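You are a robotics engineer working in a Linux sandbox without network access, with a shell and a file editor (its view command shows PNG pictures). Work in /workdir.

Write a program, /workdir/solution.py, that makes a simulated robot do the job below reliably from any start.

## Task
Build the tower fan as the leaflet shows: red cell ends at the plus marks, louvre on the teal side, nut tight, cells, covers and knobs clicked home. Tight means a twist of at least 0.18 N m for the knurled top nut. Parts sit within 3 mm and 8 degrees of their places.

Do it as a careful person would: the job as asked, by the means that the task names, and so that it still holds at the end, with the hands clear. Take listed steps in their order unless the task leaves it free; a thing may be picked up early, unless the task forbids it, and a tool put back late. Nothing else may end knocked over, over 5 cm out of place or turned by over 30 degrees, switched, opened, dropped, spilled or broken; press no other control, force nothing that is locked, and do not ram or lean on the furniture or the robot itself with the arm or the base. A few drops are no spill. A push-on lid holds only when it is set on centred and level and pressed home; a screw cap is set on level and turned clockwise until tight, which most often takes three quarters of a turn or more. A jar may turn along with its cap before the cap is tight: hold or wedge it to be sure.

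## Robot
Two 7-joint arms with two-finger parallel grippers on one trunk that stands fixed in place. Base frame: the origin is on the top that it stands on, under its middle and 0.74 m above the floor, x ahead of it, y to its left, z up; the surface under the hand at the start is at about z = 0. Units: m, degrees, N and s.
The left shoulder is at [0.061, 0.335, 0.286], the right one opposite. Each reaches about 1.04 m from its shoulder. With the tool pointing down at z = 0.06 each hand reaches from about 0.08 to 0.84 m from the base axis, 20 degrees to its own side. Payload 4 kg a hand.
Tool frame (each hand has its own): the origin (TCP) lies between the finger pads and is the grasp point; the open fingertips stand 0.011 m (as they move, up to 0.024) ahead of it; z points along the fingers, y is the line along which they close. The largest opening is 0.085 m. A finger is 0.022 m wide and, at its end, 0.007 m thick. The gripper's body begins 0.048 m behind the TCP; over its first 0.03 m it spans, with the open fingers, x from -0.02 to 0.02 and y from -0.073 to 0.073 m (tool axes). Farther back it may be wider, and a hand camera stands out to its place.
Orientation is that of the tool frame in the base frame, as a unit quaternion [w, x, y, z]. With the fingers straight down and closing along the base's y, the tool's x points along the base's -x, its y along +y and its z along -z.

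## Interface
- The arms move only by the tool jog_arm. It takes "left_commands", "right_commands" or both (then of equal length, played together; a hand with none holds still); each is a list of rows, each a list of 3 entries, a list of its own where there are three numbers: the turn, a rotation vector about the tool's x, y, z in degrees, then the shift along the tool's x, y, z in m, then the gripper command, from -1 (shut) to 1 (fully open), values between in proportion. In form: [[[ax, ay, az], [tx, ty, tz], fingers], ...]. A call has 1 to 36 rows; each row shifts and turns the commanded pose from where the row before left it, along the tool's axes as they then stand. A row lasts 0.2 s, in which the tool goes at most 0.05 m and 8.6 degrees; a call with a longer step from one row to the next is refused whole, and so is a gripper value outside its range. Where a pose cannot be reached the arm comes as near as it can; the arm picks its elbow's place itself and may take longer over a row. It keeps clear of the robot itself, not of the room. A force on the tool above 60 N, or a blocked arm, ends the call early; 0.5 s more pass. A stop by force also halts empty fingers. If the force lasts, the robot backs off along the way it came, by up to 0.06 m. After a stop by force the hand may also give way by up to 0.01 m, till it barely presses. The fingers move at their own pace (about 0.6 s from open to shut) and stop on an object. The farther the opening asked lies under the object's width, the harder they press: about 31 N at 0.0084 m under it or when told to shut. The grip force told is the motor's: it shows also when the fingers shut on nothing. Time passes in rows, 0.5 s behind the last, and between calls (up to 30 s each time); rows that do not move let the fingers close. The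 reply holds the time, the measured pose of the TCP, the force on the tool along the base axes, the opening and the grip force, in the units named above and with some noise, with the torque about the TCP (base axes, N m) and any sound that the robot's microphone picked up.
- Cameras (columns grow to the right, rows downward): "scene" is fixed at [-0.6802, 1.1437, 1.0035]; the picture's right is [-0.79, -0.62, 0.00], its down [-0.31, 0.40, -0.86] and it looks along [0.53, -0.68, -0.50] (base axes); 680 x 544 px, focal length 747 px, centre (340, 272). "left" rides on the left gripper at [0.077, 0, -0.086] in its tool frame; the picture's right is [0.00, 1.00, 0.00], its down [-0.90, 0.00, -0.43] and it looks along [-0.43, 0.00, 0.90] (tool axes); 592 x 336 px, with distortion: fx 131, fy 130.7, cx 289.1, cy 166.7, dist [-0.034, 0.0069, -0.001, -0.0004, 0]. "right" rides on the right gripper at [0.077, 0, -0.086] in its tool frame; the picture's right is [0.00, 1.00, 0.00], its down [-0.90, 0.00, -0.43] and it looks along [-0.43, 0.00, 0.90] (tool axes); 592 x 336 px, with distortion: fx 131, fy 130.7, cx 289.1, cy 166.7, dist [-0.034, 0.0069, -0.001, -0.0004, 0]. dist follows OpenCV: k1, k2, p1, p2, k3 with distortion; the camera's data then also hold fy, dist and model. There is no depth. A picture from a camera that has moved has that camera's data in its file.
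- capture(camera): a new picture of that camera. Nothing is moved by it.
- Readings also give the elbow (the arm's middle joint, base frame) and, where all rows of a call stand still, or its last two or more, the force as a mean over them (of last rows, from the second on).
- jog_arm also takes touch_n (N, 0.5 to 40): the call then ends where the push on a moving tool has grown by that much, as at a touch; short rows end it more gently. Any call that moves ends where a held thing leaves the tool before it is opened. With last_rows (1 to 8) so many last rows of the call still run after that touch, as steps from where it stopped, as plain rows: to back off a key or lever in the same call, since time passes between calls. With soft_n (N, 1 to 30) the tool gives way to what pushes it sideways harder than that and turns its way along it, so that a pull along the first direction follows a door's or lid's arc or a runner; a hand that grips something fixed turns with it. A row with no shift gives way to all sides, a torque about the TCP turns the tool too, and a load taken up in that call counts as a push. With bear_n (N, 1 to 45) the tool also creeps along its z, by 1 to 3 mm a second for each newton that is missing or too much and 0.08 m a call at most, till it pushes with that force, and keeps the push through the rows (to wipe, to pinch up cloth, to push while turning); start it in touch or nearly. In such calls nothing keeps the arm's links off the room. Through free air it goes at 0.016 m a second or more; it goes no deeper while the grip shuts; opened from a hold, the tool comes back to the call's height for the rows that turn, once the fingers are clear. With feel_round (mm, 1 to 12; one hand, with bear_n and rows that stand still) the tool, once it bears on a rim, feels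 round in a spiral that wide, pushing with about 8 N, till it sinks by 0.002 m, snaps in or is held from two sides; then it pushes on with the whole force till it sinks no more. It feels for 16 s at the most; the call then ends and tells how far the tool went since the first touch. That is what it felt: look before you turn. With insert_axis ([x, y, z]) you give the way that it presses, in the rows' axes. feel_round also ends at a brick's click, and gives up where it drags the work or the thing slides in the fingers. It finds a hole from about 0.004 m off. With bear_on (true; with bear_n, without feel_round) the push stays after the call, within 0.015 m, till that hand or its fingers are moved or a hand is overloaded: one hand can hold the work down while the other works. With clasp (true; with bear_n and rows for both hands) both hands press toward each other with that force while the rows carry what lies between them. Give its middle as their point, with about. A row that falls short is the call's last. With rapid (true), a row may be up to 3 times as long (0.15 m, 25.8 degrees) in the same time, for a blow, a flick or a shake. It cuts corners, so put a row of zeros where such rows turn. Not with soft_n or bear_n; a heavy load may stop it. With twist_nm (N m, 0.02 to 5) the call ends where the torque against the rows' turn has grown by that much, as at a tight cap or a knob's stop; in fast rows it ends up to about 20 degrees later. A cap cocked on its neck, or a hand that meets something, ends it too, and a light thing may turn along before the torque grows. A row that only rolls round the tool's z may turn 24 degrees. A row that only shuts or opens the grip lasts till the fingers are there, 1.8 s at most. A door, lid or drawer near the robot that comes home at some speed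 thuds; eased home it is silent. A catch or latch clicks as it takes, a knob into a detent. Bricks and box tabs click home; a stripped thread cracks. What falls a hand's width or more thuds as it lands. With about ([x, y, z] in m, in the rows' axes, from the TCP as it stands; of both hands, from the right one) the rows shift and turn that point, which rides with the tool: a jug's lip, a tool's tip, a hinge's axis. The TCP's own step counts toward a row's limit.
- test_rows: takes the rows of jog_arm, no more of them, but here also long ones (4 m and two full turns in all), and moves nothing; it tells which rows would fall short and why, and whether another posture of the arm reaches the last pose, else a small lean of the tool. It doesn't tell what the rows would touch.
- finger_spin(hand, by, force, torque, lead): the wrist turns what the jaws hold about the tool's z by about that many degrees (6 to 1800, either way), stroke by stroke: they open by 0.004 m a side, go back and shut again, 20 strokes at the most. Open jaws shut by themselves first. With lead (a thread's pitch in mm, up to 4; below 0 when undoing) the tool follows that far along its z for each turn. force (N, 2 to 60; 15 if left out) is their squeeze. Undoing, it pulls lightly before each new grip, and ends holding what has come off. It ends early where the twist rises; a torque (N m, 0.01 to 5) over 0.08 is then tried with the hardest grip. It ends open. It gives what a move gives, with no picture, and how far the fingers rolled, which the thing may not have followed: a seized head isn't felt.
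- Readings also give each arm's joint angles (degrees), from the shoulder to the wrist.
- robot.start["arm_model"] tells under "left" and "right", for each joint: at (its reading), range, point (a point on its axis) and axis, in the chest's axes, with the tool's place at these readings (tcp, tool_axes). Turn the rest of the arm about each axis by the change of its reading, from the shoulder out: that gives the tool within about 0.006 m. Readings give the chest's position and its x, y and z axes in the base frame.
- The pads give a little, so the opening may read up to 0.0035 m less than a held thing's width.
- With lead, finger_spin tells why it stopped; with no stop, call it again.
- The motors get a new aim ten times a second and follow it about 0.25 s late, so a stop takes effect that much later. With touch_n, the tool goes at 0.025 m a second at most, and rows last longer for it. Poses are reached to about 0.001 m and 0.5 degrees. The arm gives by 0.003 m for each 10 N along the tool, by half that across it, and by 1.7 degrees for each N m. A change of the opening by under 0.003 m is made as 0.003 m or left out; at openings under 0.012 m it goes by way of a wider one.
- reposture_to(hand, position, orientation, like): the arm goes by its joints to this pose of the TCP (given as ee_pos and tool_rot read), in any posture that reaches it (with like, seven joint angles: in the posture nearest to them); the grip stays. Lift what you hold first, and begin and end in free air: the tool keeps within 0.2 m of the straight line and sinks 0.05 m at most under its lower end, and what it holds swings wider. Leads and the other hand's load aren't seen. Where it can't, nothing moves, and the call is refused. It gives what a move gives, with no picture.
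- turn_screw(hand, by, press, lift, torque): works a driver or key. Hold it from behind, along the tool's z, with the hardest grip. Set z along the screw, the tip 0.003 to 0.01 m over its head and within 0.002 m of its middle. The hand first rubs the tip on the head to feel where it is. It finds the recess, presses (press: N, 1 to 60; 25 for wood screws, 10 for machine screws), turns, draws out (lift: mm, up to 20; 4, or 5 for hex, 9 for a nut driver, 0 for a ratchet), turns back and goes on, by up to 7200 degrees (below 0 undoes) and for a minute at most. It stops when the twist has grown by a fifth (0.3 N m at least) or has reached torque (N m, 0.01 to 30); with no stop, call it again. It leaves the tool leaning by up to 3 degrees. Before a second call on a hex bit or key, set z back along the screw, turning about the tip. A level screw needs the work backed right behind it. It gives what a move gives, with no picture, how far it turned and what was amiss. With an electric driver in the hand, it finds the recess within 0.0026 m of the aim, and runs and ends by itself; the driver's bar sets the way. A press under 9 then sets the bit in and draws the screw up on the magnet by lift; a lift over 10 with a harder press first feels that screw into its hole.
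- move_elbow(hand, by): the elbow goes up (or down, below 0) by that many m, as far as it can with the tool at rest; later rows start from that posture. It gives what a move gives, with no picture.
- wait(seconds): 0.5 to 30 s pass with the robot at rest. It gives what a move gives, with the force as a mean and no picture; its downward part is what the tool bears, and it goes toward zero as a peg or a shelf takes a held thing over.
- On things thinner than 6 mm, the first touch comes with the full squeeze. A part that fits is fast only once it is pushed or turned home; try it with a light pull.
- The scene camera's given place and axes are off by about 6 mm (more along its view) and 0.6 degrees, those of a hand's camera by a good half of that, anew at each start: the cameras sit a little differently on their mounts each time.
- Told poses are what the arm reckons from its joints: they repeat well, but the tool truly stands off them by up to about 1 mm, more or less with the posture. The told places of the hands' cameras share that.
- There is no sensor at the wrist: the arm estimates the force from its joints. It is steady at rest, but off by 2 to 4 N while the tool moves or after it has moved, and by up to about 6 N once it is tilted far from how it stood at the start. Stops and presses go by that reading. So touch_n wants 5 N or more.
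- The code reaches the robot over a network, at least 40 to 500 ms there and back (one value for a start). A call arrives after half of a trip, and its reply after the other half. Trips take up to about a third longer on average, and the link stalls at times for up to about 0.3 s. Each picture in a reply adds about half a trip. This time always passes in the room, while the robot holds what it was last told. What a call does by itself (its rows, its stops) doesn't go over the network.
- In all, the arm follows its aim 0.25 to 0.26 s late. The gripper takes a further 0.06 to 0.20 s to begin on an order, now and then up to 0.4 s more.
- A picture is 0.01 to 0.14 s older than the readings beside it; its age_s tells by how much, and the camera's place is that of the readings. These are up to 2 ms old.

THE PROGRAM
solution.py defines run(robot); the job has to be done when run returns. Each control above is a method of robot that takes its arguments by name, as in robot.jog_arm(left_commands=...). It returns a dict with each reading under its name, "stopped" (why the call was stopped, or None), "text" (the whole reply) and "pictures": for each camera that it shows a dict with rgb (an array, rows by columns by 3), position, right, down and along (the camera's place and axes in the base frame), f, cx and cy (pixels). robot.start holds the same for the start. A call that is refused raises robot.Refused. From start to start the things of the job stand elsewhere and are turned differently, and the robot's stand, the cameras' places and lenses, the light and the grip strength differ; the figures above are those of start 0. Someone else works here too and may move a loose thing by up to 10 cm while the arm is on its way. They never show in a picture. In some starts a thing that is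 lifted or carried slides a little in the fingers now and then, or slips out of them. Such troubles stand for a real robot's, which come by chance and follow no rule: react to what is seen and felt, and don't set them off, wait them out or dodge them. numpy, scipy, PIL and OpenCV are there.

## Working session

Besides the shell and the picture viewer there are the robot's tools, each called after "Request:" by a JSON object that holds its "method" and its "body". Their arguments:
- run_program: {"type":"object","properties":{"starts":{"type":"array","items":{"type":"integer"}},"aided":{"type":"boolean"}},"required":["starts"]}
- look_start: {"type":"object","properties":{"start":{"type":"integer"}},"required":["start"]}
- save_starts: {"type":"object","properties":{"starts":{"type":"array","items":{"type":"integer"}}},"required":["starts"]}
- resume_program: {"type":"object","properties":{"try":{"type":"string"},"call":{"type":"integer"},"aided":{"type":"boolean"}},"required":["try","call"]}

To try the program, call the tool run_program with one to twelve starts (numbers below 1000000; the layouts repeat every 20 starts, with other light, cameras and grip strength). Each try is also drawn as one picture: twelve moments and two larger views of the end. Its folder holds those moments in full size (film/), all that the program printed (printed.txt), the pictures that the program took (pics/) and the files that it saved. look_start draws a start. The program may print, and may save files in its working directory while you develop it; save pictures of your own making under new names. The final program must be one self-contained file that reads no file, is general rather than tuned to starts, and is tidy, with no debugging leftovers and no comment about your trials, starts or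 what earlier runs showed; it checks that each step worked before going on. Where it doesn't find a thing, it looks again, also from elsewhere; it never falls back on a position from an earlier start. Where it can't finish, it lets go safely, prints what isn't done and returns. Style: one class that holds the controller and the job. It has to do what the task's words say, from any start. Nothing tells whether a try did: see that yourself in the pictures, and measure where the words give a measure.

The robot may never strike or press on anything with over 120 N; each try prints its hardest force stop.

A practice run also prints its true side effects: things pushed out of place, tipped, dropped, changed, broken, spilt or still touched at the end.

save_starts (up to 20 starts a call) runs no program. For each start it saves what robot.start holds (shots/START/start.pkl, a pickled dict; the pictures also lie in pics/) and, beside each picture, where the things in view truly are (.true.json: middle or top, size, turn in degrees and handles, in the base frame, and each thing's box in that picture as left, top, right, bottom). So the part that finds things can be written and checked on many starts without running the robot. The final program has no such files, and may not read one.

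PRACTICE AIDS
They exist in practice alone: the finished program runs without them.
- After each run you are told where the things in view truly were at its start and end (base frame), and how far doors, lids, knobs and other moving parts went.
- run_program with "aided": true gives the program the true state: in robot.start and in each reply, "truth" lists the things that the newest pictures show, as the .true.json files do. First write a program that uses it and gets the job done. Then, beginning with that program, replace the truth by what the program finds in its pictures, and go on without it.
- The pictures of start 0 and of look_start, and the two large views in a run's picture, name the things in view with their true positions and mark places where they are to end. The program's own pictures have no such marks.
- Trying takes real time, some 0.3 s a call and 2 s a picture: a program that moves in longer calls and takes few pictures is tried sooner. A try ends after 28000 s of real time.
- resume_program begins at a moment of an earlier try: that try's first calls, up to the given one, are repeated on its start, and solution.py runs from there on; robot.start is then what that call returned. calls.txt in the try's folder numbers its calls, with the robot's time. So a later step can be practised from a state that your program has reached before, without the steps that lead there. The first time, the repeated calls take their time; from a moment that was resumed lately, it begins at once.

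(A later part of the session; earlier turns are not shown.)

View /workdir/v/a.png

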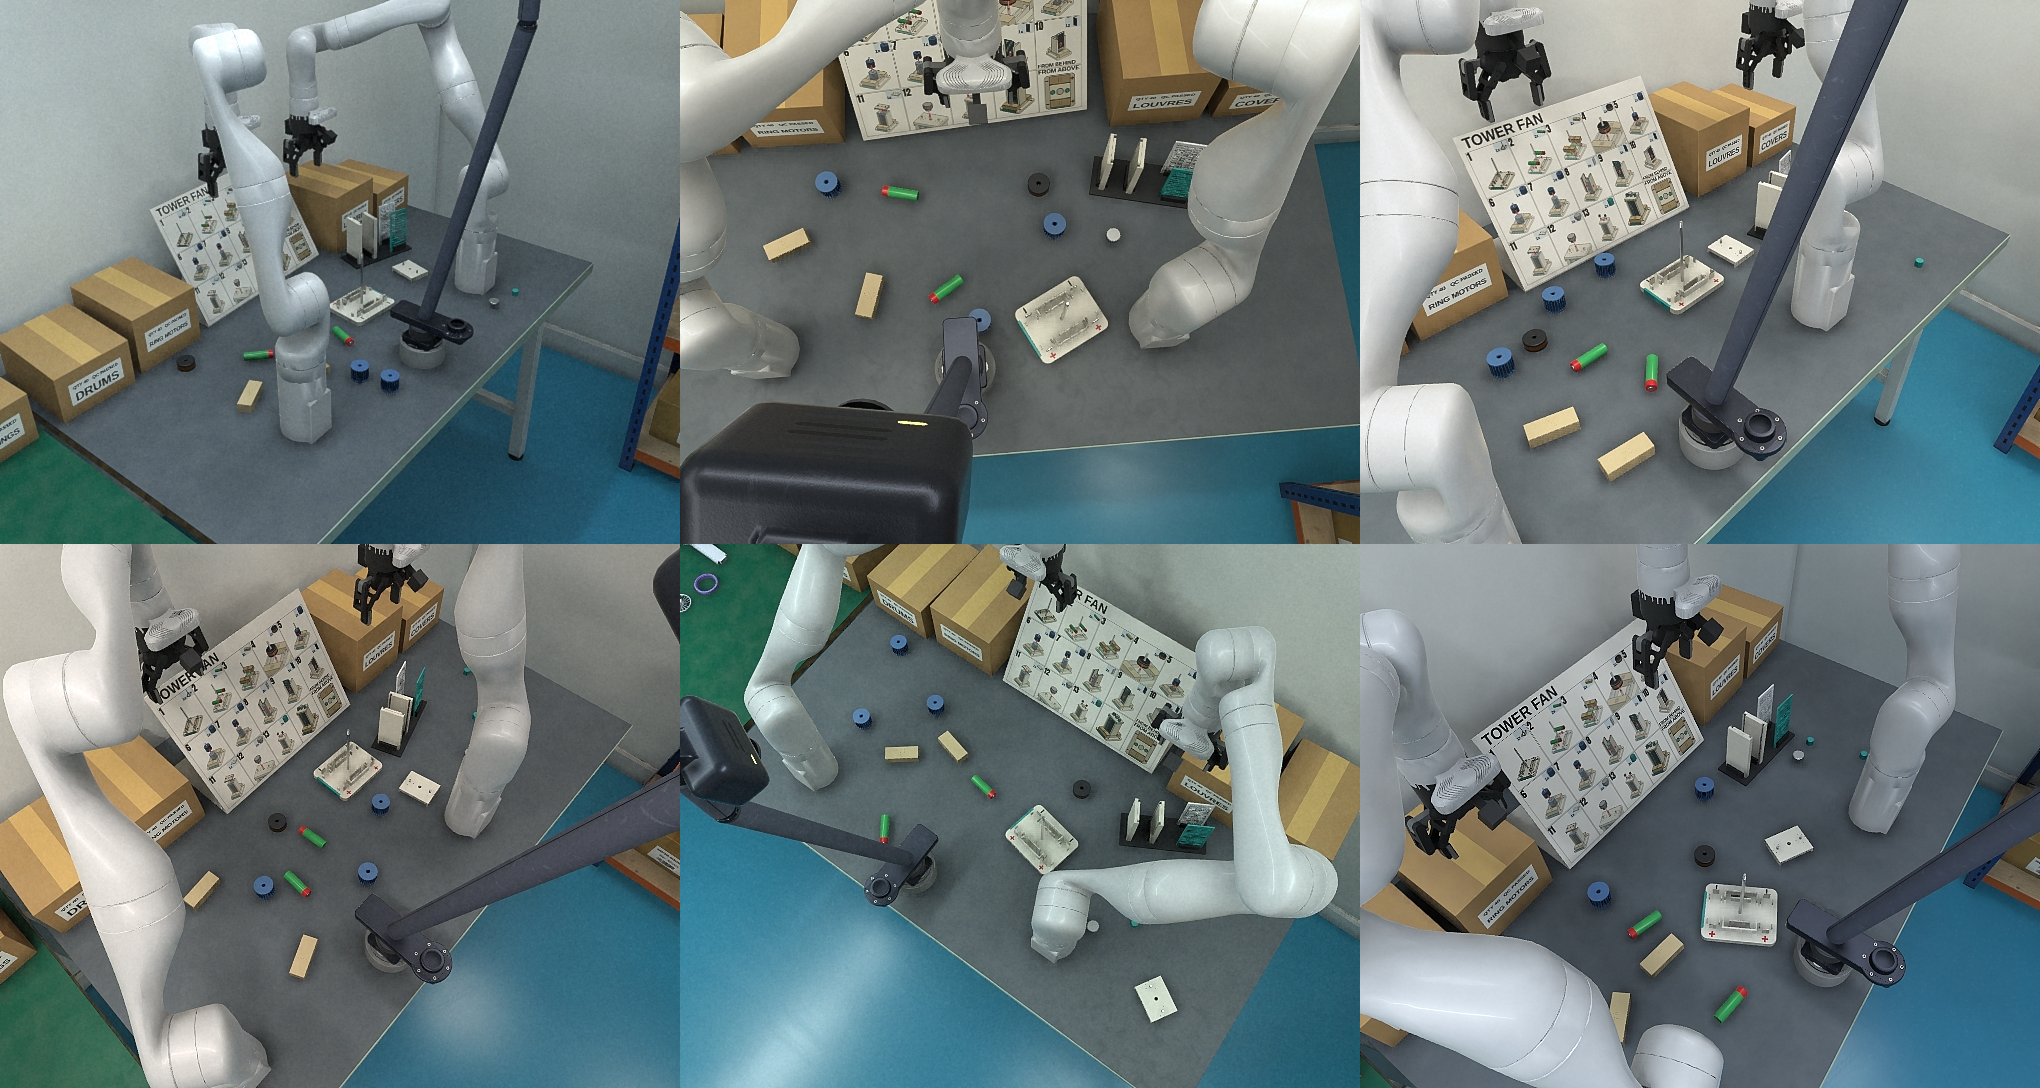

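```bash
cd /workdir; python3 -c "
from PIL import Image
import pickle
for k,n in ((6,'b'),(12,'c')):
  W=Image.new('RGB',(680*3,544*(2 if k==6 else 3)))
  for i in range(6 if k==6 else 8):
    d=pickle.load(open(f'shots/{i+k}/start.pkl','rb'))
    W.paste(Image.fromarray(d['pictures']['scene']['rgb']),(680*(i%3),544*(i//3)))
  W.save(f'v/{n}.png')
"
python3 -c "
import json,glob,pickle
import numpy as np
for s in range(20):
    T={}
    for c in ('scene','left','right'):
        for t in json.load(open(f'shots/{s}/pics/000_{c}.true.json'))['things']:
            T[(t['name'],tuple(t['centre']))]=t
    d=pickle.load(open(f'shots/{s}/start.pkl','rb'))
    print('--',s,len(T),d['left_ee_pos'],d['right_ee_pos'],d['left_tool_rot'],d['right_tool_rot'],d['pictures']['scene']['position'],d['pictures']['left']['f'],d['pictures']['right']['f'],d['pictures']['left']['rgb'].shape, d['arm_model']['left']['point'][0],d['arm_model']['right']['point'][0])
    print('   ','; '.join(f\"{t['name'].split()[-1]} {t['centre'][0]:.2f},{t['centre'][1]:.2f},{t['yaw']:.0f}\" for t in sorted(T.values(),key=lambda t:t['name'])))
"
```

```text
-- 0 16 [0.4448, 0.1159, 0.331] [0.5014, -0.2078, 0.2509] [0.0, 0.0, 1.0, 0.0] [-0.002, 0.001, 1.0, 0.0] [-0.6802  1.1437  1.0035] 131.0 131.0 (336, 592, 3) [0.06, 0.33, -0.1283] [0.06, -0.33, -0.1283]
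    cover 0.15,0.20,-108; cover 0.20,0.34,-65; knob -0.05,-0.35,39; side 0.37,-0.24,73; side 0.36,-0.29,-107; drum 0.28,0.06,-124; drum 0.06,0.14,-135; drum -0.01,0.13,167; mesh 0.36,-0.37,-107; nut -0.03,-0.27,121; motor 0.39,0.34,-140; louvre 0.31,-0.36,-107; plate 0.22,-0.28,166; base 0.22,-0.07,-6; cell 0.17,0.06,162; cell 0.28,0.23,-133
-- 1 16 [0.3719, -0.0587, 0.2525] [0.4111, -0.4734, 0.3128] [0.0, 0.0, 1.0, -0.001] [-0.001, 0.001, 1.0, 0.0] [-0.1076 -0.0769  1.0995] 131.0 131.0 (336, 592, 3) [0.06, 0.33, -0.1283] [0.06, -0.33, -0.1283]
    cover 0.14,0.16,-16; cover 0.24,0.30,-68; knob 0.18,-0.51,-78; side 0.33,-0.27,77; side 0.32,-0.32,-103; drum 0.24,-0.17,32; drum 0.08,-0.03,-89; drum 0.35,0.23,168; mesh 0.33,-0.40,-103; nut 0.22,-0.27,-161; motor 0.32,-0.15,-136; louvre 0.28,-0.39,-103; plate 0.33,-0.53,105; base 0.07,-0.17,-153; cell 0.14,0.03,124; cell 0.33,0.10,76
-- 2 16 [0.5402, -0.0633, 0.3243] [0.4139, -0.5641, 0.2717] [0.001, 0.001, 1.0, 0.0] [0.0, 0.0, 1.0, -0.001] [-0.3313  0.359   0.7314] 131.0 131.0 (336, 592, 3) [0.06, 0.33, -0.1283] [0.06, -0.33, -0.1283]
    cover 0.06,0.11,-98; cover 0.18,0.16,72; knob 0.20,-0.61,85; knob -0.01,-0.58,-179; side 0.27,-0.44,104; side 0.29,-0.49,-76; drum 0.42,-0.12,129; drum 0.34,0.15,174; drum 0.40,0.00,-105; mesh 0.33,-0.56,-76; motor 0.35,0.08,-107; louvre 0.28,-0.57,-76; plate 0.29,-0.34,-177; base 0.28,-0.20,-179; cell 0.15,-0.01,137; cell 0.25,0.04,89
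-- 3 16 [0.5428, -0.0258, 0.3089] [0.4309, -0.4551, 0.2756] [0.0, 0.0, 1.0, 0.0] [0.0, 0.0, 1.0, 0.001] [-0.1068  0.2479  0.9459] 131.0 131.0 (336, 592, 3) [0.06, 0.33, -0.1283] [0.06, -0.33, -0.1283]
    cover 0.10,0.13,114; cover 0.35,0.17,97; knob 0.21,-0.58,-178; knob 0.32,-0.69,-148; side 0.31,-0.37,108; side 0.33,-0.41,-72; drum 0.21,-0.22,39; drum 0.26,0.08,115; drum 0.13,-0.08,-84; mesh 0.38,-0.48,-72; motor 0.35,-0.04,-158; louvre 0.33,-0.50,-72; plate 0.18,-0.32,9; base 0.33,-0.25,179; cell 0.27,-0.07,5; cell 0.22,0.03,178
-- 4 16 [0.5409, 0.0511, 0.3258] [0.4126, -0.3541, 0.3271] [0.0, 0.0, 1.0, 0.0] [0.001, 0.0, 1.0, 0.0] [-0.1843 -0.4273  1.4461] 131.0 131.0 (336, 592, 3) [0.06, 0.33, -0.1283] [0.06, -0.33, -0.1283]
    cover 0.28,0.11,-105; cover 0.20,0.19,-52; knob 0.18,-0.45,-158; side 0.35,-0.33,119; side 0.37,-0.37,-61; drum 0.34,0.21,-101; drum 0.21,0.32,-114; drum 0.42,0.38,-134; mesh 0.44,-0.43,-61; nut 0.12,-0.38,-11; motor 0.37,-0.19,-141; louvre 0.39,-0.45,-61; plate 0.07,-0.57,-121; base 0.22,-0.18,169; cell 0.04,0.11,-144; cell 0.24,-0.01,-99
-- 5 16 [0.4948, 0.2244, 0.2556] [0.4297, -0.1631, 0.3177] [-0.001, 0.0, 1.0, -0.001] [0.0, 0.0, 1.0, 0.0] [-0.0207  0.3961  0.9065] 131.0 131.0 (336, 592, 3) [0.06, 0.33, -0.1283] [0.06, -0.33, -0.1283]
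    cover 0.23,0.16,-99; cover 0.22,0.28,120; knob 0.14,-0.46,146; side 0.34,-0.27,86; side 0.34,-0.32,-94; drum 0.39,0.13,65; drum 0.37,-0.18,-60; drum 0.34,0.29,161; mesh 0.36,-0.40,-94; nut 0.25,-0.37,-131; motor 0.28,-0.05,-89; louvre 0.31,-0.40,-94; plate 0.16,-0.16,-119; base 0.16,0.01,119; cell 0.09,0.16,-98; cell 0.29,0.13,73
-- 6 16 [0.3756, -0.0151, 0.2487] [0.4004, -0.579, 0.3501] [0.0, 0.001, 1.0, 0.0] [0.0, 0.001, 1.0, 0.0] [-0.1744 -1.2264  0.8735] 131.0 131.0 (336, 592, 3) [0.06, 0.33, -0.1283] [0.06, -0.33, -0.1283]
    cover 0.10,0.18,26; cover 0.34,0.13,-72; knob 0.18,-0.45,-135; side 0.35,-0.45,110; side 0.37,-0.50,-70; drum 0.05,-0.10,157; drum 0.32,-0.33,-70; drum 0.26,0.07,16; mesh 0.42,-0.56,-70; nut 0.26,-0.47,-151; motor 0.11,-0.25,-169; louvre 0.37,-0.58,-70; plate 0.42,-0.32,-97; base 0.26,-0.15,-140; cell 0.15,0.03,106; cell 0.39,-0.03,-129
-- 7 16 [0.5411, -0.0491, 0.3278] [0.4763, -0.4853, 0.2828] [0.0, 0.0, 1.0, 0.0] [0.0, 0.0, 1.0, 0.0] [-0.0817  0.4045  0.8464] 131.0 131.0 (336, 592, 3) [0.06, 0.33, -0.1283] [0.06, -0.33, -0.1283]
    louvres 0.59,-0.53,-89; cover 0.19,0.15,83; cover 0.33,0.11,101; knob 0.26,-0.70,116; side 0.36,-0.29,93; side 0.37,-0.34,-87; drum 0.43,-0.06,64; drum 0.29,-0.14,-177; drum 0.27,0.24,-128; mesh 0.40,-0.42,-87; motor 0.10,0.01,-162; louvre 0.35,-0.42,-87; plate 0.23,-0.49,23; base 0.15,-0.18,18; cell 0.16,-0.04,-68; cell 0.24,-0.06,-129
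-- 8 16 [0.3748, -0.0394, 0.2632] [0.4624, -0.5936, 0.2438] [0.0, -0.001, 1.0, 0.0] [0.0, 0.0, 1.0, -0.001] [-0.2899  0.228   0.9495] 131.0 131.0 (336, 592, 3) [0.06, 0.33, -0.1283] [0.06, -0.33, -0.1283]
    cover 0.12,0.18,131; cover 0.40,0.23,-2; knob 0.25,-0.60,152; side 0.34,-0.40,84; side 0.34,-0.45,-96; drum 0.16,-0.05,166; drum 0.37,0.10,161; drum 0.11,0.10,80; mesh 0.35,-0.53,-96; nut 0.17,-0.50,-175; motor 0.38,-0.07,136; louvre 0.31,-0.53,-96; plate 0.12,-0.18,-91; base 0.39,-0.26,-162; cell 0.25,-0.14,94; cell 0.31,-0.11,-107
-- 9 16 [0.3764, -0.013, 0.2505] [0.4243, -0.5757, 0.2954] [0.0, 0.0, 1.0, 0.0] [0.001, 0.0, 1.0, 0.0] [ 0.046  -0.9828  0.7375] 131.0 131.0 (336, 592, 3) [0.06, 0.33, -0.1283] [0.06, -0.33, -0.1283]
    louvres 0.59,-0.53,-89; cover 0.14,0.06,-39; cover 0.27,0.18,90; knob 0.26,-0.57,96; knob 0.29,-0.66,-12; side 0.40,-0.34,63; side 0.38,-0.38,-117; drum 0.25,0.09,-1; drum 0.36,0.27,121; mesh 0.37,-0.47,-117; nut 0.21,-0.53,-54; motor 0.41,-0.15,159; louvre 0.32,-0.44,-117; plate 0.22,-0.41,4; base 0.20,-0.21,67; cell 0.24,-0.04,-116
-- 10 16 [0.4875, 0.2406, 0.2484] [0.442, -0.128, 0.2534] [0.0, 0.0, 1.0, 0.0] [0.0, 0.0, 1.0, 0.0] [-0.2935  0.4361  0.8183] 131.0 131.0 (336, 592, 3) [0.06, 0.33, -0.1283] [0.06, -0.33, -0.1283]
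    cover 0.15,0.23,111; cover 0.20,0.41,166; knob 0.16,-0.34,-34; knob 0.17,-0.45,-178; side 0.30,-0.31,117; side 0.33,-0.35,-63; drum 0.38,0.08,-66; drum 0.06,0.22,-145; mesh 0.39,-0.41,-63; nut 0.05,-0.24,-90; motor 0.11,-0.22,176; louvre 0.34,-0.43,-63; plate 0.21,-0.21,156; base 0.20,0.02,-28; cell -0.00,0.18,-64; cell 0.25,0.17,-95
-- 11 16 [0.3758, -0.017, 0.2488] [0.4069, -0.6332, 0.2758] [0.0, 0.0, 1.0, 0.0] [0.0, 0.0, 1.0, 0.0] [-0.0313 -0.1961  1.1341] 131.0 131.0 (336, 592, 3) [0.06, 0.33, -0.1283] [0.06, -0.33, -0.1283]
    cover 0.19,0.30,23; cover 0.18,0.18,-67; knob 0.09,-0.53,-125; side 0.32,-0.38,81; side 0.31,-0.43,-99; drum 0.33,-0.19,-23; drum 0.11,0.05,-122; drum 0.36,0.27,104; mesh 0.33,-0.52,-99; nut 0.21,-0.42,67; motor 0.08,0.20,-4; louvre 0.28,-0.51,-99; plate 0.07,-0.21,141; base 0.21,-0.21,-9; cell 0.16,-0.07,-152; cell 0.31,0.00,134
-- 12 16 [0.4666, 0.5539, 0.3062] [0.3764, 0.0146, 0.2421] [0.0, 0.001, 1.0, -0.001] [0.0, 0.001, 1.0, 0.0] [-0.0651  0.0842  1.1575] 131.0 131.0 (336, 592, 3) [0.06, 0.33, -0.1283] [0.06, -0.33, -0.1283]
    cover 0.15,0.43,-156; cover 0.34,0.34,-126; knob 0.10,-0.27,-152; side 0.31,-0.14,92; side 0.32,-0.19,-88; drum 0.18,0.31,175; drum 0.33,0.51,-145; drum 0.03,0.17,-178; mesh 0.34,-0.27,-88; nut 0.21,-0.24,22; motor 0.14,0.23,1; louvre 0.30,-0.27,-88; plate 0.14,-0.19,-96; base 0.25,0.04,118; cell 0.18,0.16,-27; cell 0.30,0.24,-91
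-- 13 16 [0.5432, -0.0193, 0.3148] [0.4296, -0.6176, 0.3024] [0.0, 0.0, 1.0, 0.0] [0.0, 0.001, 1.0, 0.0] [-0.1422  0.2341  0.8498] 131.0 131.0 (336, 592, 3) [0.06, 0.33, -0.1283] [0.06, -0.33, -0.1283]
    louvres 0.59,-0.53,-89; cover 0.19,0.04,-30; cover 0.34,0.14,13; side 0.33,-0.40,91; side 0.33,-0.45,-89; drum 0.40,-0.21,-9; drum 0.39,-0.13,162; drum 0.31,0.02,107; mesh 0.36,-0.53,-89; nut 0.19,-0.51,144; motor 0.18,-0.33,170; louvre 0.31,-0.53,-89; plate 0.39,-0.29,-170; base 0.25,-0.21,101; cell 0.09,-0.06,-150; cell 0.31,-0.09,73
-- 14 16 [0.3711, -0.0595, 0.3342] [0.4168, -0.5962, 0.2606] [0.001, 0.001, 1.0, -0.001] [0.0, 0.0, 1.0, 0.0] [-0.2143 -0.8577  1.2476] 131.0 131.0 (336, 592, 3) [0.06, 0.33, -0.1283] [0.06, -0.33, -0.1283]
    cover 0.20,0.03,-171; cover 0.18,0.20,159; knob -0.10,-0.45,11; side 0.20,-0.33,75; side 0.19,-0.38,-105; drum 0.09,0.04,31; drum 0.10,0.13,21; drum 0.34,0.09,-172; mesh 0.20,-0.46,-105; nut -0.05,-0.32,-15; motor 0.02,0.23,164; louvre 0.15,-0.45,-105; plate 0.21,-0.56,27; base 0.21,-0.21,175; cell -0.04,0.09,-96; cell 0.21,-0.06,-167
-- 15 16 [0.4095, 0.2089, 0.2967] [0.4354, -0.1464, 0.3416] [0.001, 0.001, 1.0, 0.0] [-0.001, 0.001, 1.0, 0.0] [ 0.0316 -0.0531  1.1351] 131.0 131.0 (336, 592, 3) [0.06, 0.33, -0.1283] [0.06, -0.33, -0.1283]
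    cover 0.22,0.20,-19; cover 0.20,0.33,-107; knob 0.26,-0.39,55; knob 0.17,-0.35,79; side 0.31,-0.17,120; side 0.34,-0.21,-60; drum 0.07,0.14,-33; drum 0.42,0.09,82; drum 0.34,0.34,164; mesh 0.40,-0.27,-60; nut 0.23,-0.21,-102; motor 0.26,0.42,-168; louvre 0.36,-0.30,-60; base 0.20,-0.03,-96; cell 0.33,0.11,8; cell 0.31,0.18,-79
-- 16 16 [0.4438, 0.1166, 0.3261] [0.5127, -0.3877, 0.2927] [0.0, 0.001, 1.0, 0.0] [0.001, 0.0, 1.0, -0.001] [-0.4966  0.6338  0.951 ] 131.0 131.0 (336, 592, 3) [0.06, 0.33, -0.1283] [0.06, -0.33, -0.1283]
    cover 0.20,0.21,121; cover 0.37,0.29,-97; knob 0.14,-0.33,-130; side 0.38,-0.34,68; side 0.36,-0.38,-112; drum 0.19,0.06,38; drum 0.37,0.07,-89; drum 0.09,0.15,177; mesh 0.36,-0.47,-112; nut -0.03,-0.33,-33; motor 0.34,0.16,-9; louvre 0.31,-0.45,-112; plate 0.35,-0.21,72; base 0.19,-0.08,86; cell 0.20,0.13,-15; cell 0.32,-0.02,103
-- 17 16 [0.5416, -0.0359, 0.3181] [0.2168, -0.7779, 0.2695] [0.0, 0.001, 1.0, 0.0] [0.0, 0.0, 1.0, 0.0] [-0.1393  0.3192  0.8904] 131.0 131.0 (336, 592, 3) [0.06, 0.33, -0.1283] [0.06, -0.33, -0.1283]
    cover 0.12,0.13,-72; cover 0.28,0.09,91; knob 0.08,-0.45,-66; side 0.28,-0.43,85; side 0.27,-0.48,-95; drum 0.22,0.17,43; drum 0.35,0.02,-164; drum 0.13,-0.02,-151; mesh 0.29,-0.56,-95; nut 0.13,-0.47,-17; motor 0.26,-0.09,166; louvre 0.24,-0.56,-95; plate 0.38,-0.52,32; base 0.38,-0.20,-17; cell 0.20,-0.22,-42; cell 0.21,0.00,-60
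-- 18 16 [0.4426, 0.1255, 0.254] [0.4735, -0.3495, 0.2756] [0.0, 0.003, 1.0, 0.0] [0.0, -0.001, 1.0, -0.001] [-0.0871  0.084   1.0769] 131.0 131.0 (336, 592, 3) [0.06, 0.33, -0.1283] [0.06, -0.33, -0.1283]
    cover 0.14,0.27,-75; cover 0.35,0.20,-120; knob 0.15,-0.33,31; side 0.42,-0.30,87; side 0.41,-0.35,-93; drum 0.43,0.14,135; drum 0.25,0.26,-176; drum 0.39,0.04,-81; mesh 0.44,-0.43,-93; nut 0.29,-0.31,67; motor 0.35,0.39,-77; louvre 0.39,-0.43,-93; plate 0.37,-0.15,-40; base 0.20,-0.13,73; cell 0.17,0.17,12; cell 0.30,0.10,-82
-- 19 16 [0.4568, 0.0533, 0.2755] [0.5013, -0.3663, 0.3211] [0.0, 0.0, 1.0, 0.0] [0.001, 0.0, 1.0, 0.0] [-0.3114  0.3414  0.7816] 131.0 131.0 (336, 592, 3) [0.06, 0.33, -0.1283] [0.06, -0.33, -0.1283]
    louvres 0.59,-0.42,-89; cover 0.15,0.14,-7; cover 0.23,0.16,-108; knob 0.32,-0.49,-76; side 0.39,-0.35,102; side 0.40,-0.40,-78; drum 0.35,0.17,-169; drum 0.42,0.14,54; drum 0.38,0.25,9; mesh 0.44,-0.48,-78; motor 0.39,-0.05,99; louvre 0.39,-0.49,-78; plate 0.23,-0.31,94; base 0.25,-0.16,-1; cell 0.11,-0.01,21; cell 0.31,0.03,23
```

View /workdir/v/b.png

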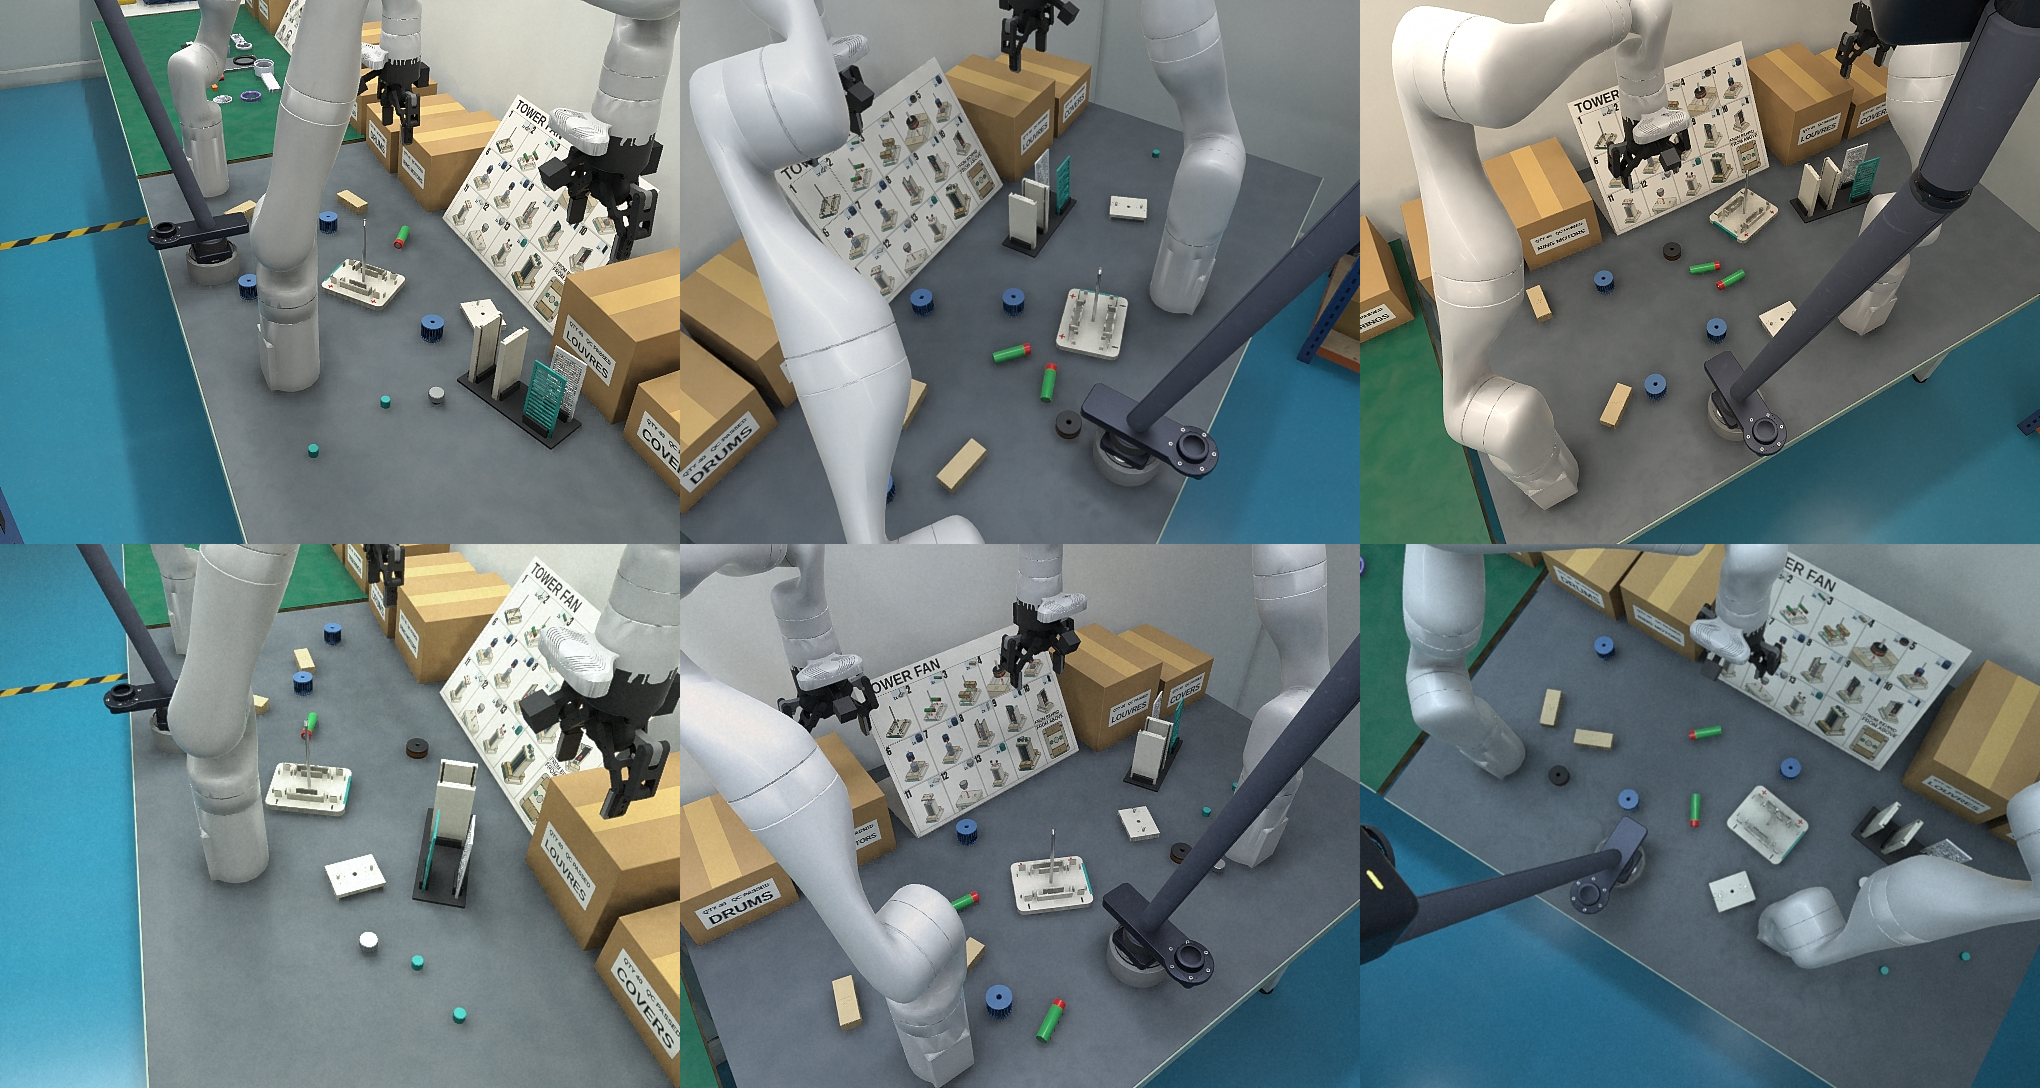

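View /workdir/v/c.png

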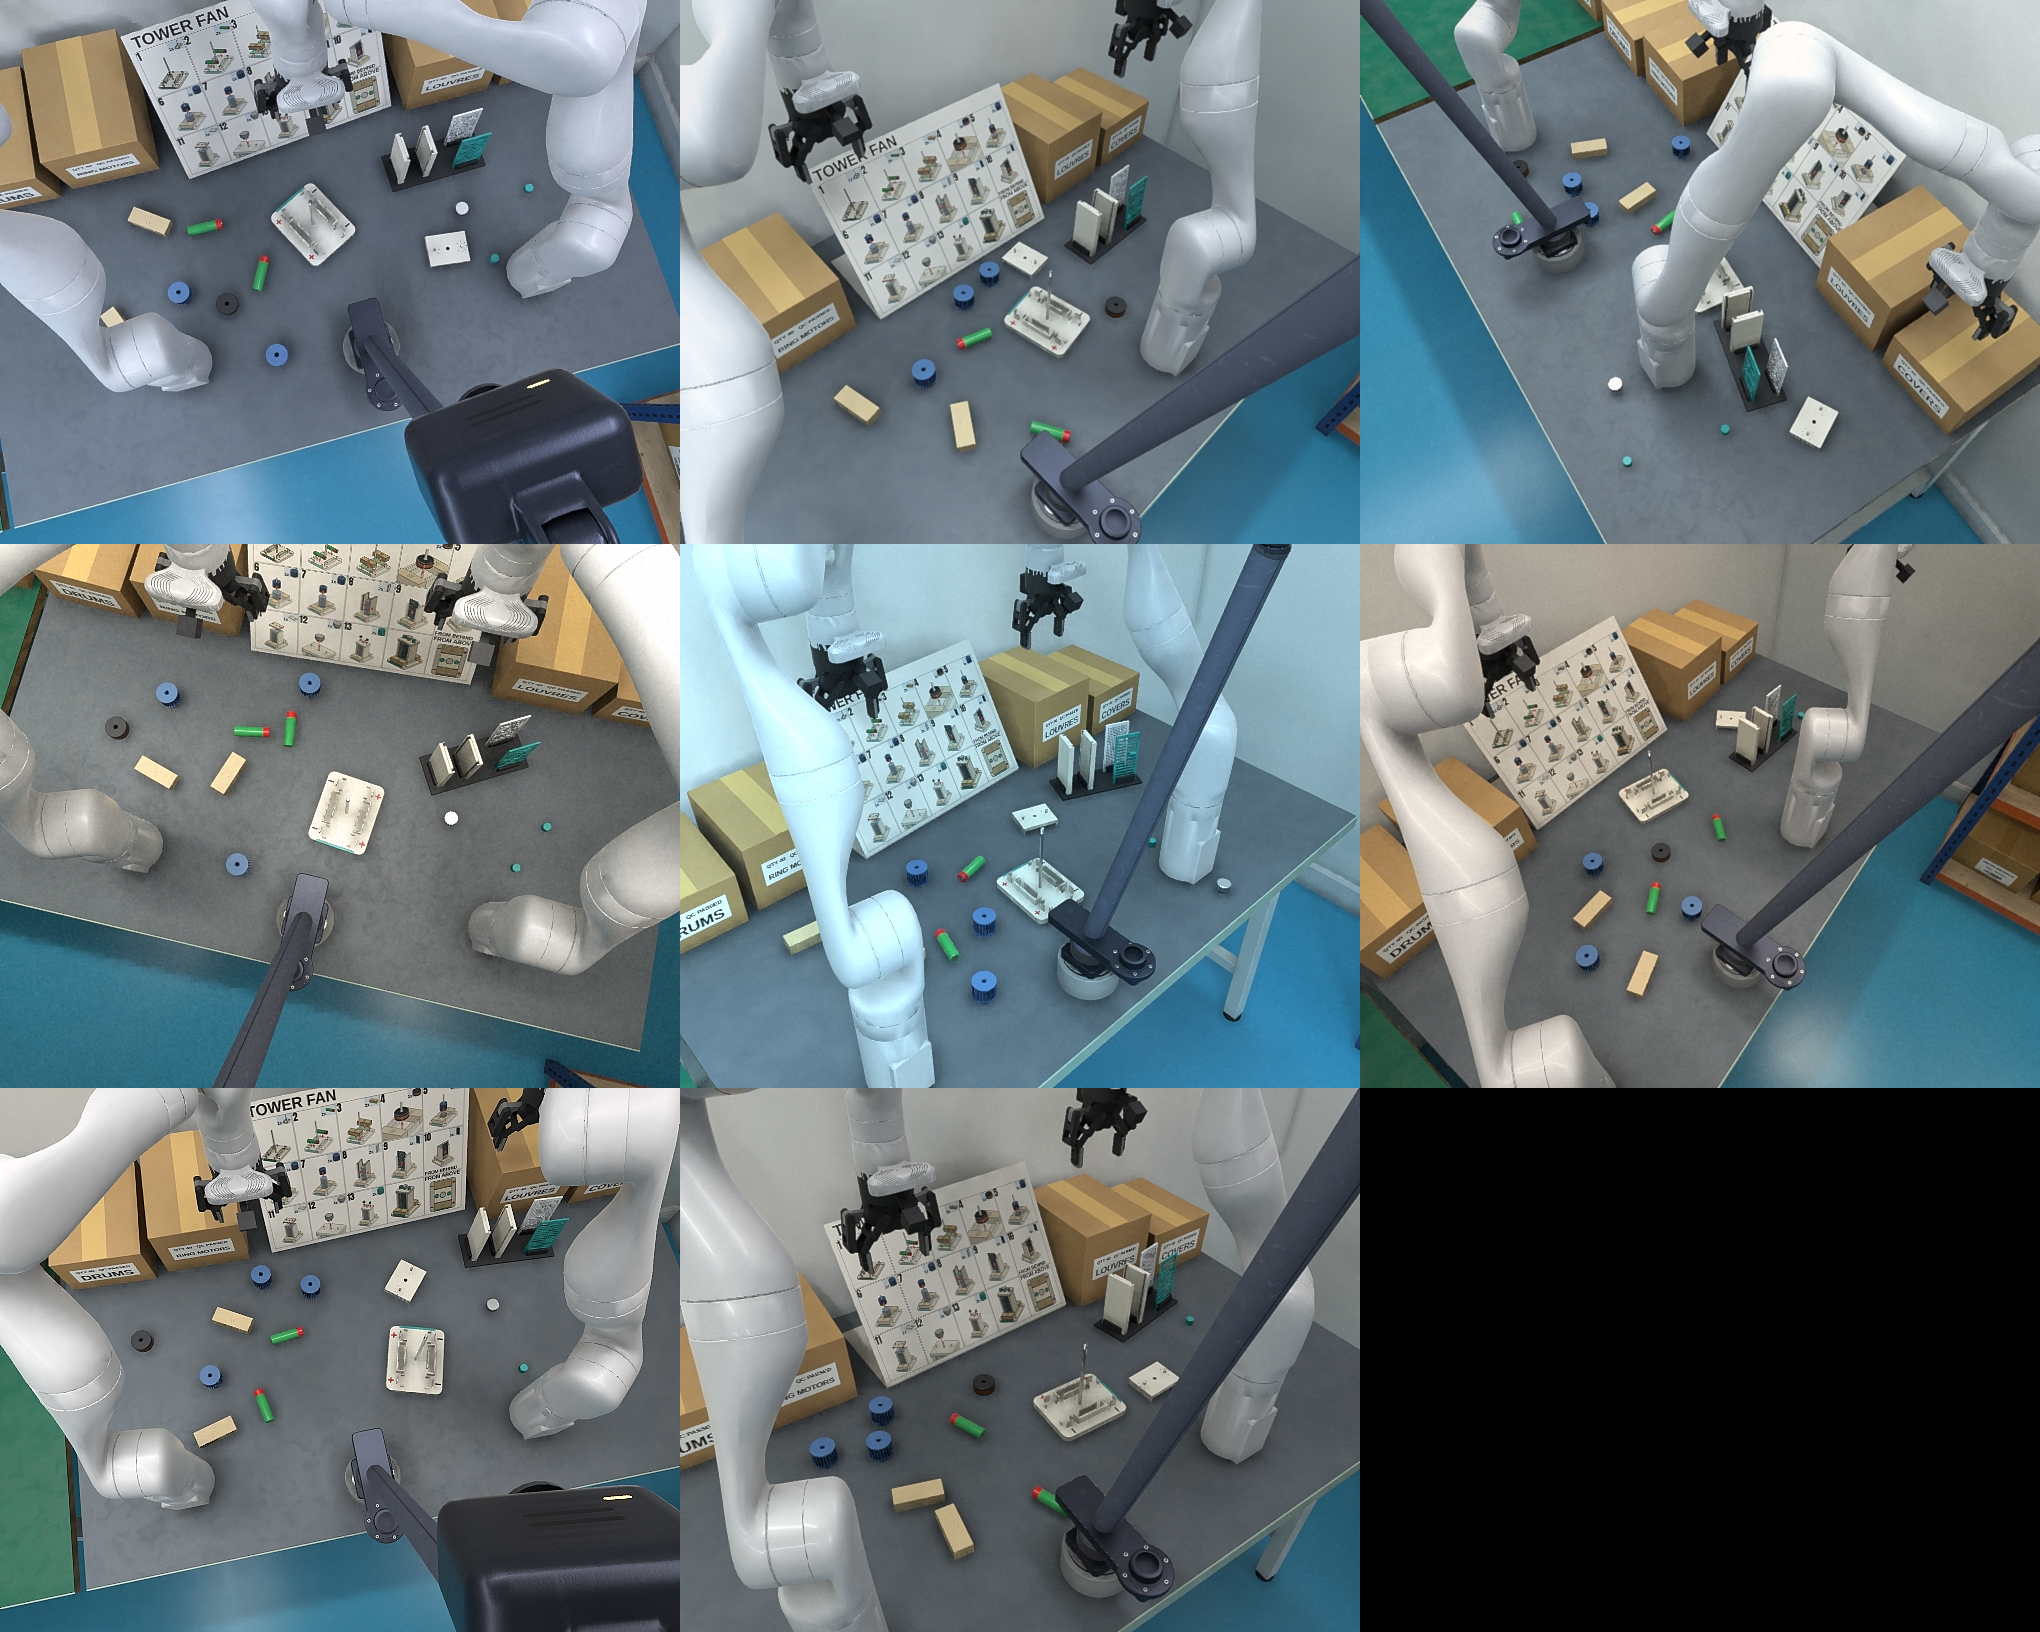

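```bash
cd /workdir; cat > lib0.py <<'EOF'
import numpy as np, time, pickle
from scipy.spatial.transform import Rotation as Rot
def quatR(q): return Rot.from_quat([q[1],q[2],q[3],q[0]]).as_matrix()
def down(yaw, pitch=0):
    # tool x points along yaw (deg) in base; z down
    c,s=np.cos(np.radians(yaw)),np.sin(np.radians(yaw))
    R=np.array([[c,s,0],[s,-c,0],[0,0,-1.]])
    return R@Rot.from_euler('y',pitch,degrees=True).as_matrix()
class B:
    def __init__(s,robot):
        s.r=robot; s.last=robot.start; s.g={'left':1.,'right':1.}; s.n=0
    def pose(s,h): return np.array(s.last[h+'_ee_pos']),quatR(s.last[h+'_tool_rot'])
    def rows(s,h,p,R,g=None,step=0.04,astep=7.5):
        p0,R0=s.pose(h)
        if g is not None: s.g[h]=g
        rv=Rot.from_matrix(R0.T@R).as_rotvec()
        n=int(max(1,np.ceil(np.linalg.norm(p-p0)/step),np.ceil(np.degrees(np.linalg.norm(rv))/astep)))
        rows=[];Rc=R0
        for i in range(n):
            rows.append([list(np.degrees(rv)/n),list(Rc.T@(p-p0)/n),s.g[h]])
            Rc=Rc@Rot.from_rotvec(rv/n).as_matrix()
        return rows
    def go(s,h,p,R=None,g=None,step=0.04,**kw):
        p=np.array(p,float)
        if R is None: R=s.pose(h)[1]
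        rows=s.rows(h,p,R,g,step)
        for i in range(0,len(rows),36):
            s.last=s.r.jog_arm(**{h+'_commands':rows[i:i+36]},**kw)
        p1,R1=s.pose(h)
        print('go',h,p.round(4),'err',((p1-p)*1000).round(1),np.degrees(Rot.from_matrix(R1.T@R).as_rotvec()).round(1),s.last['stopped'],s.last[h+'_joint angles'],list(s.last.get('pictures',{})))
        return s.last
    def cap(s,c,name=None):
        r=s.r.capture(camera=c)
        d=dict(r['pictures'][c]); d['truth']=r.get('truth'); d['read']={k:v for k,v in s.last.items() if k not in('pictures','truth','arm_model')}
        pickle.dump(d,open(f'cap_{name or s.n}.pkl','wb')); s.n+=1
        return r
EOF
cat lib0.py > solution.py; cat >> solution.py <<'EOF'
def run(robot):
    b=B(robot)
    print(robot.start.keys()); print(robot.start.get('truth'))
    r=b.go('right',[0.40,-0.5,0.35],down(180)); print(r['text'])
    r=b.cap('left'); print(r.keys(), r['text'])
    # leaflet
    for y in (0.16,0.05,-0.06):
        for x,z in ((0.46,0.27),(0.43,0.17),(0.40,0.10)):
            b.go('left',[x,y,z],down(180,-25)); b.cap('left')
    b.go('left',[0.35,0.0,0.25],down(180,0)); b.cap('left')
EOF
```

```text
(no output)
```

Request:
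{"method": "look_start", "body": {"start": 15}}

```text
clock: 0.0
left_ee_pos: [0.4095, 0.2089, 0.2967]
left_tool_rot: [0.001, 0.001, 1.0, 0.0]
left_contact_force: [0.0, 0.0, 0.0]
left_torque: [0.0, 0.0, 0.0]
left_gripper_width: 0.0851
left_grasp_force: 0.0
left_joint angles: [-19.4, 14.8, -48.3, 96.8, 11.5, 73.5, 148.7]
left_elbow: [0.155, 0.3712, 0.694]
right_ee_pos: [0.4354, -0.1464, 0.3416]
right_tool_rot: [-0.001, 0.001, 1.0, 0.0]
right_contact_force: [0.0, 0.0, 0.0]
right_torque: [0.0, 0.0, 0.0]
right_gripper_width: 0.0851
right_grasp_force: 0.1
right_joint angles: [-3.1, 19.3, -41.5, 81.7, 12.7, 83.9, 141.8]
right_elbow: [0.1941, -0.3441, 0.684]
chest position: [0.0001, -0.0002, 0.2859]
chest axes: [[1.0, -0.0004, 0.0], [0.0004, 1.0, 0.0], [0.0, 0.0, 1.0]]
pictures: runs/002_start15/pics/000_scene.png, runs/002_start15/pics/000_right.png, runs/002_start15/pics/000_left.png
```

View /workdir/runs/002_start15/pics/000_scene.png

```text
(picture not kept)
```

```bash
cd /workdir; python3 -c "
from PIL import Image
import pickle
d=pickle.load(open('shots/2/start.pkl','rb'))
a=Image.fromarray(d['pictures']['scene']['rgb']).crop((80,70,340,300)).resize((1300,1150),Image.BICUBIC); a.save('v/a.png')
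"
```

```text
(no output)
```

View /workdir/v/a.png

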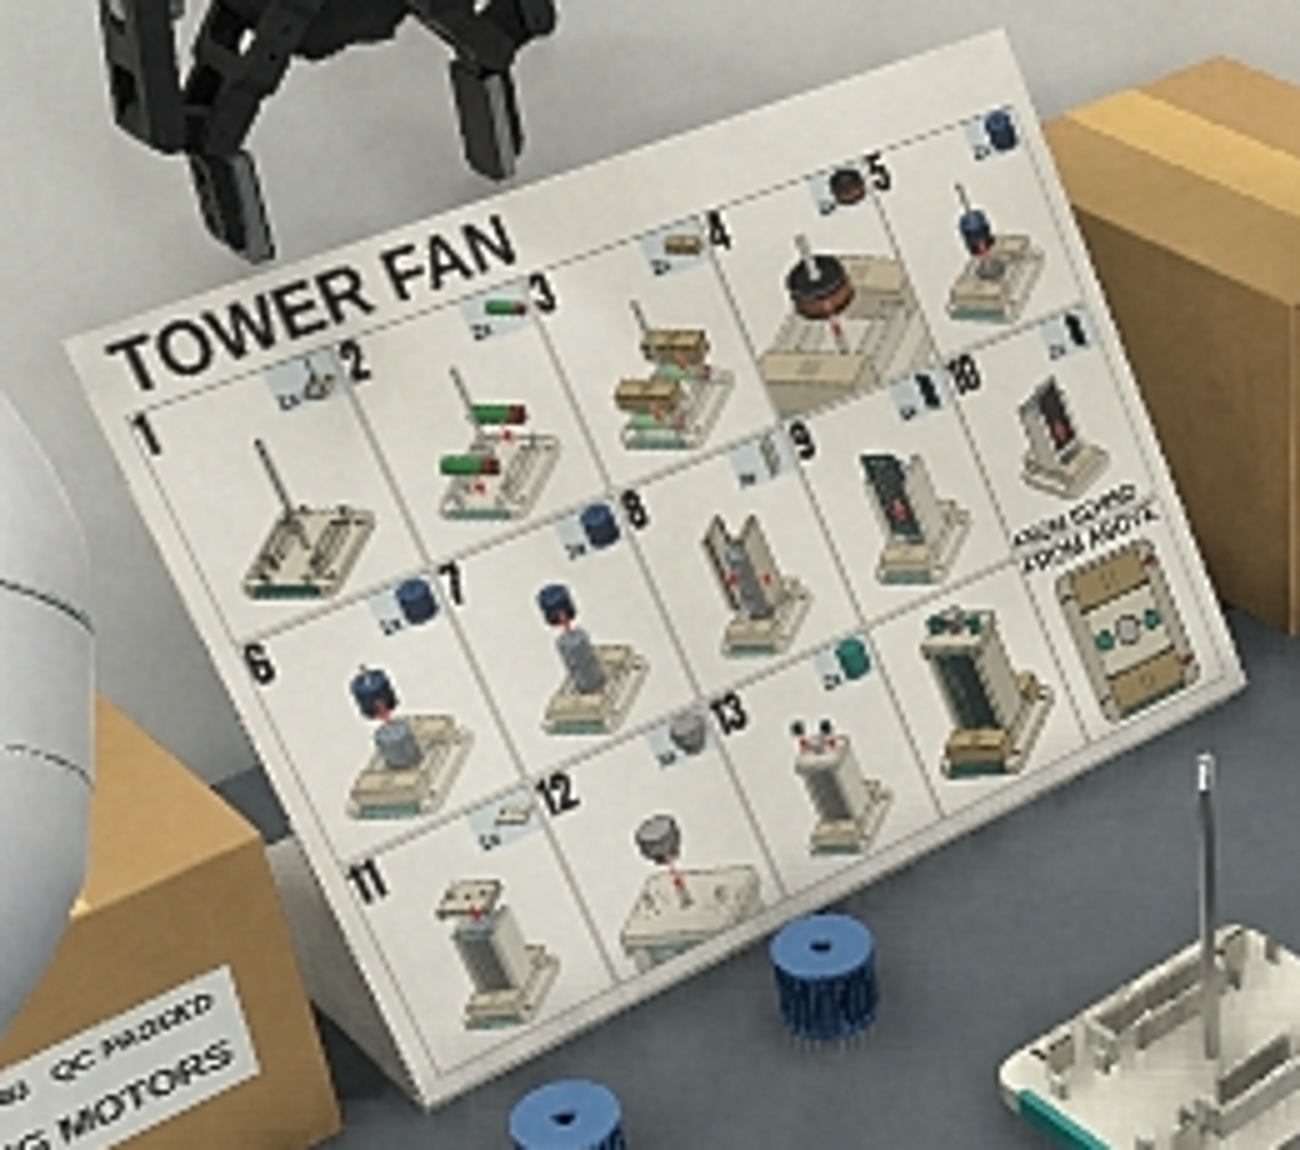

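```bash
cd /workdir; cat lib0.py > solution.py; cat >> solution.py <<'EOF'
def camgo(b,h,target,yaw,pitch,dist):
    R=down(yaw,pitch)
    al=R@np.array([-0.43,0,0.903]); c=np.array(target)-dist*al
    p=c-R@np.array([0.077,0,-0.086])
    return p,R
def run(robot):
    b=B(robot)
    print(robot.start.keys()); print(robot.start.get('truth'))
    r=b.go('right',[0.35,-0.5,0.35],down(180)); print(r['text'])
    r=b.cap('left'); print(r.keys(), r['text'])
    for y in (0.16,0.04,-0.08):
        for x,z in ((0.50,0.22),(0.44,0.11)):
            b.go('left',[x,y,z],down(180,-25)); b.cap('left')
    b.go('left',[0.3,0.0,0.25],down(180,0)); b.cap('left')
    c=np.array([0.202,-0.027,0])
    for yaw in (180,135,90,45):
        R=down(yaw); 
        b.go('left',c+R[:,0]*-0.07+[0,0,0.2],R); b.cap('left')
        b.go('left',c+R[:,0]*-0.0+[0,0,0.18],R); b.cap('left')
    for yaw in (90,180):
        R=down(yaw)
        b.go('left',c+R[:,0]*0.09+[0,0,0.2],R)
        b.go('left',c+R[:,0]*0.07+[0,0,0.04],R); b.cap('left')
        b.go('left',c+R[:,0]*0.09+[0,0,0.2],R)
EOF
```

```text
(no output)
```

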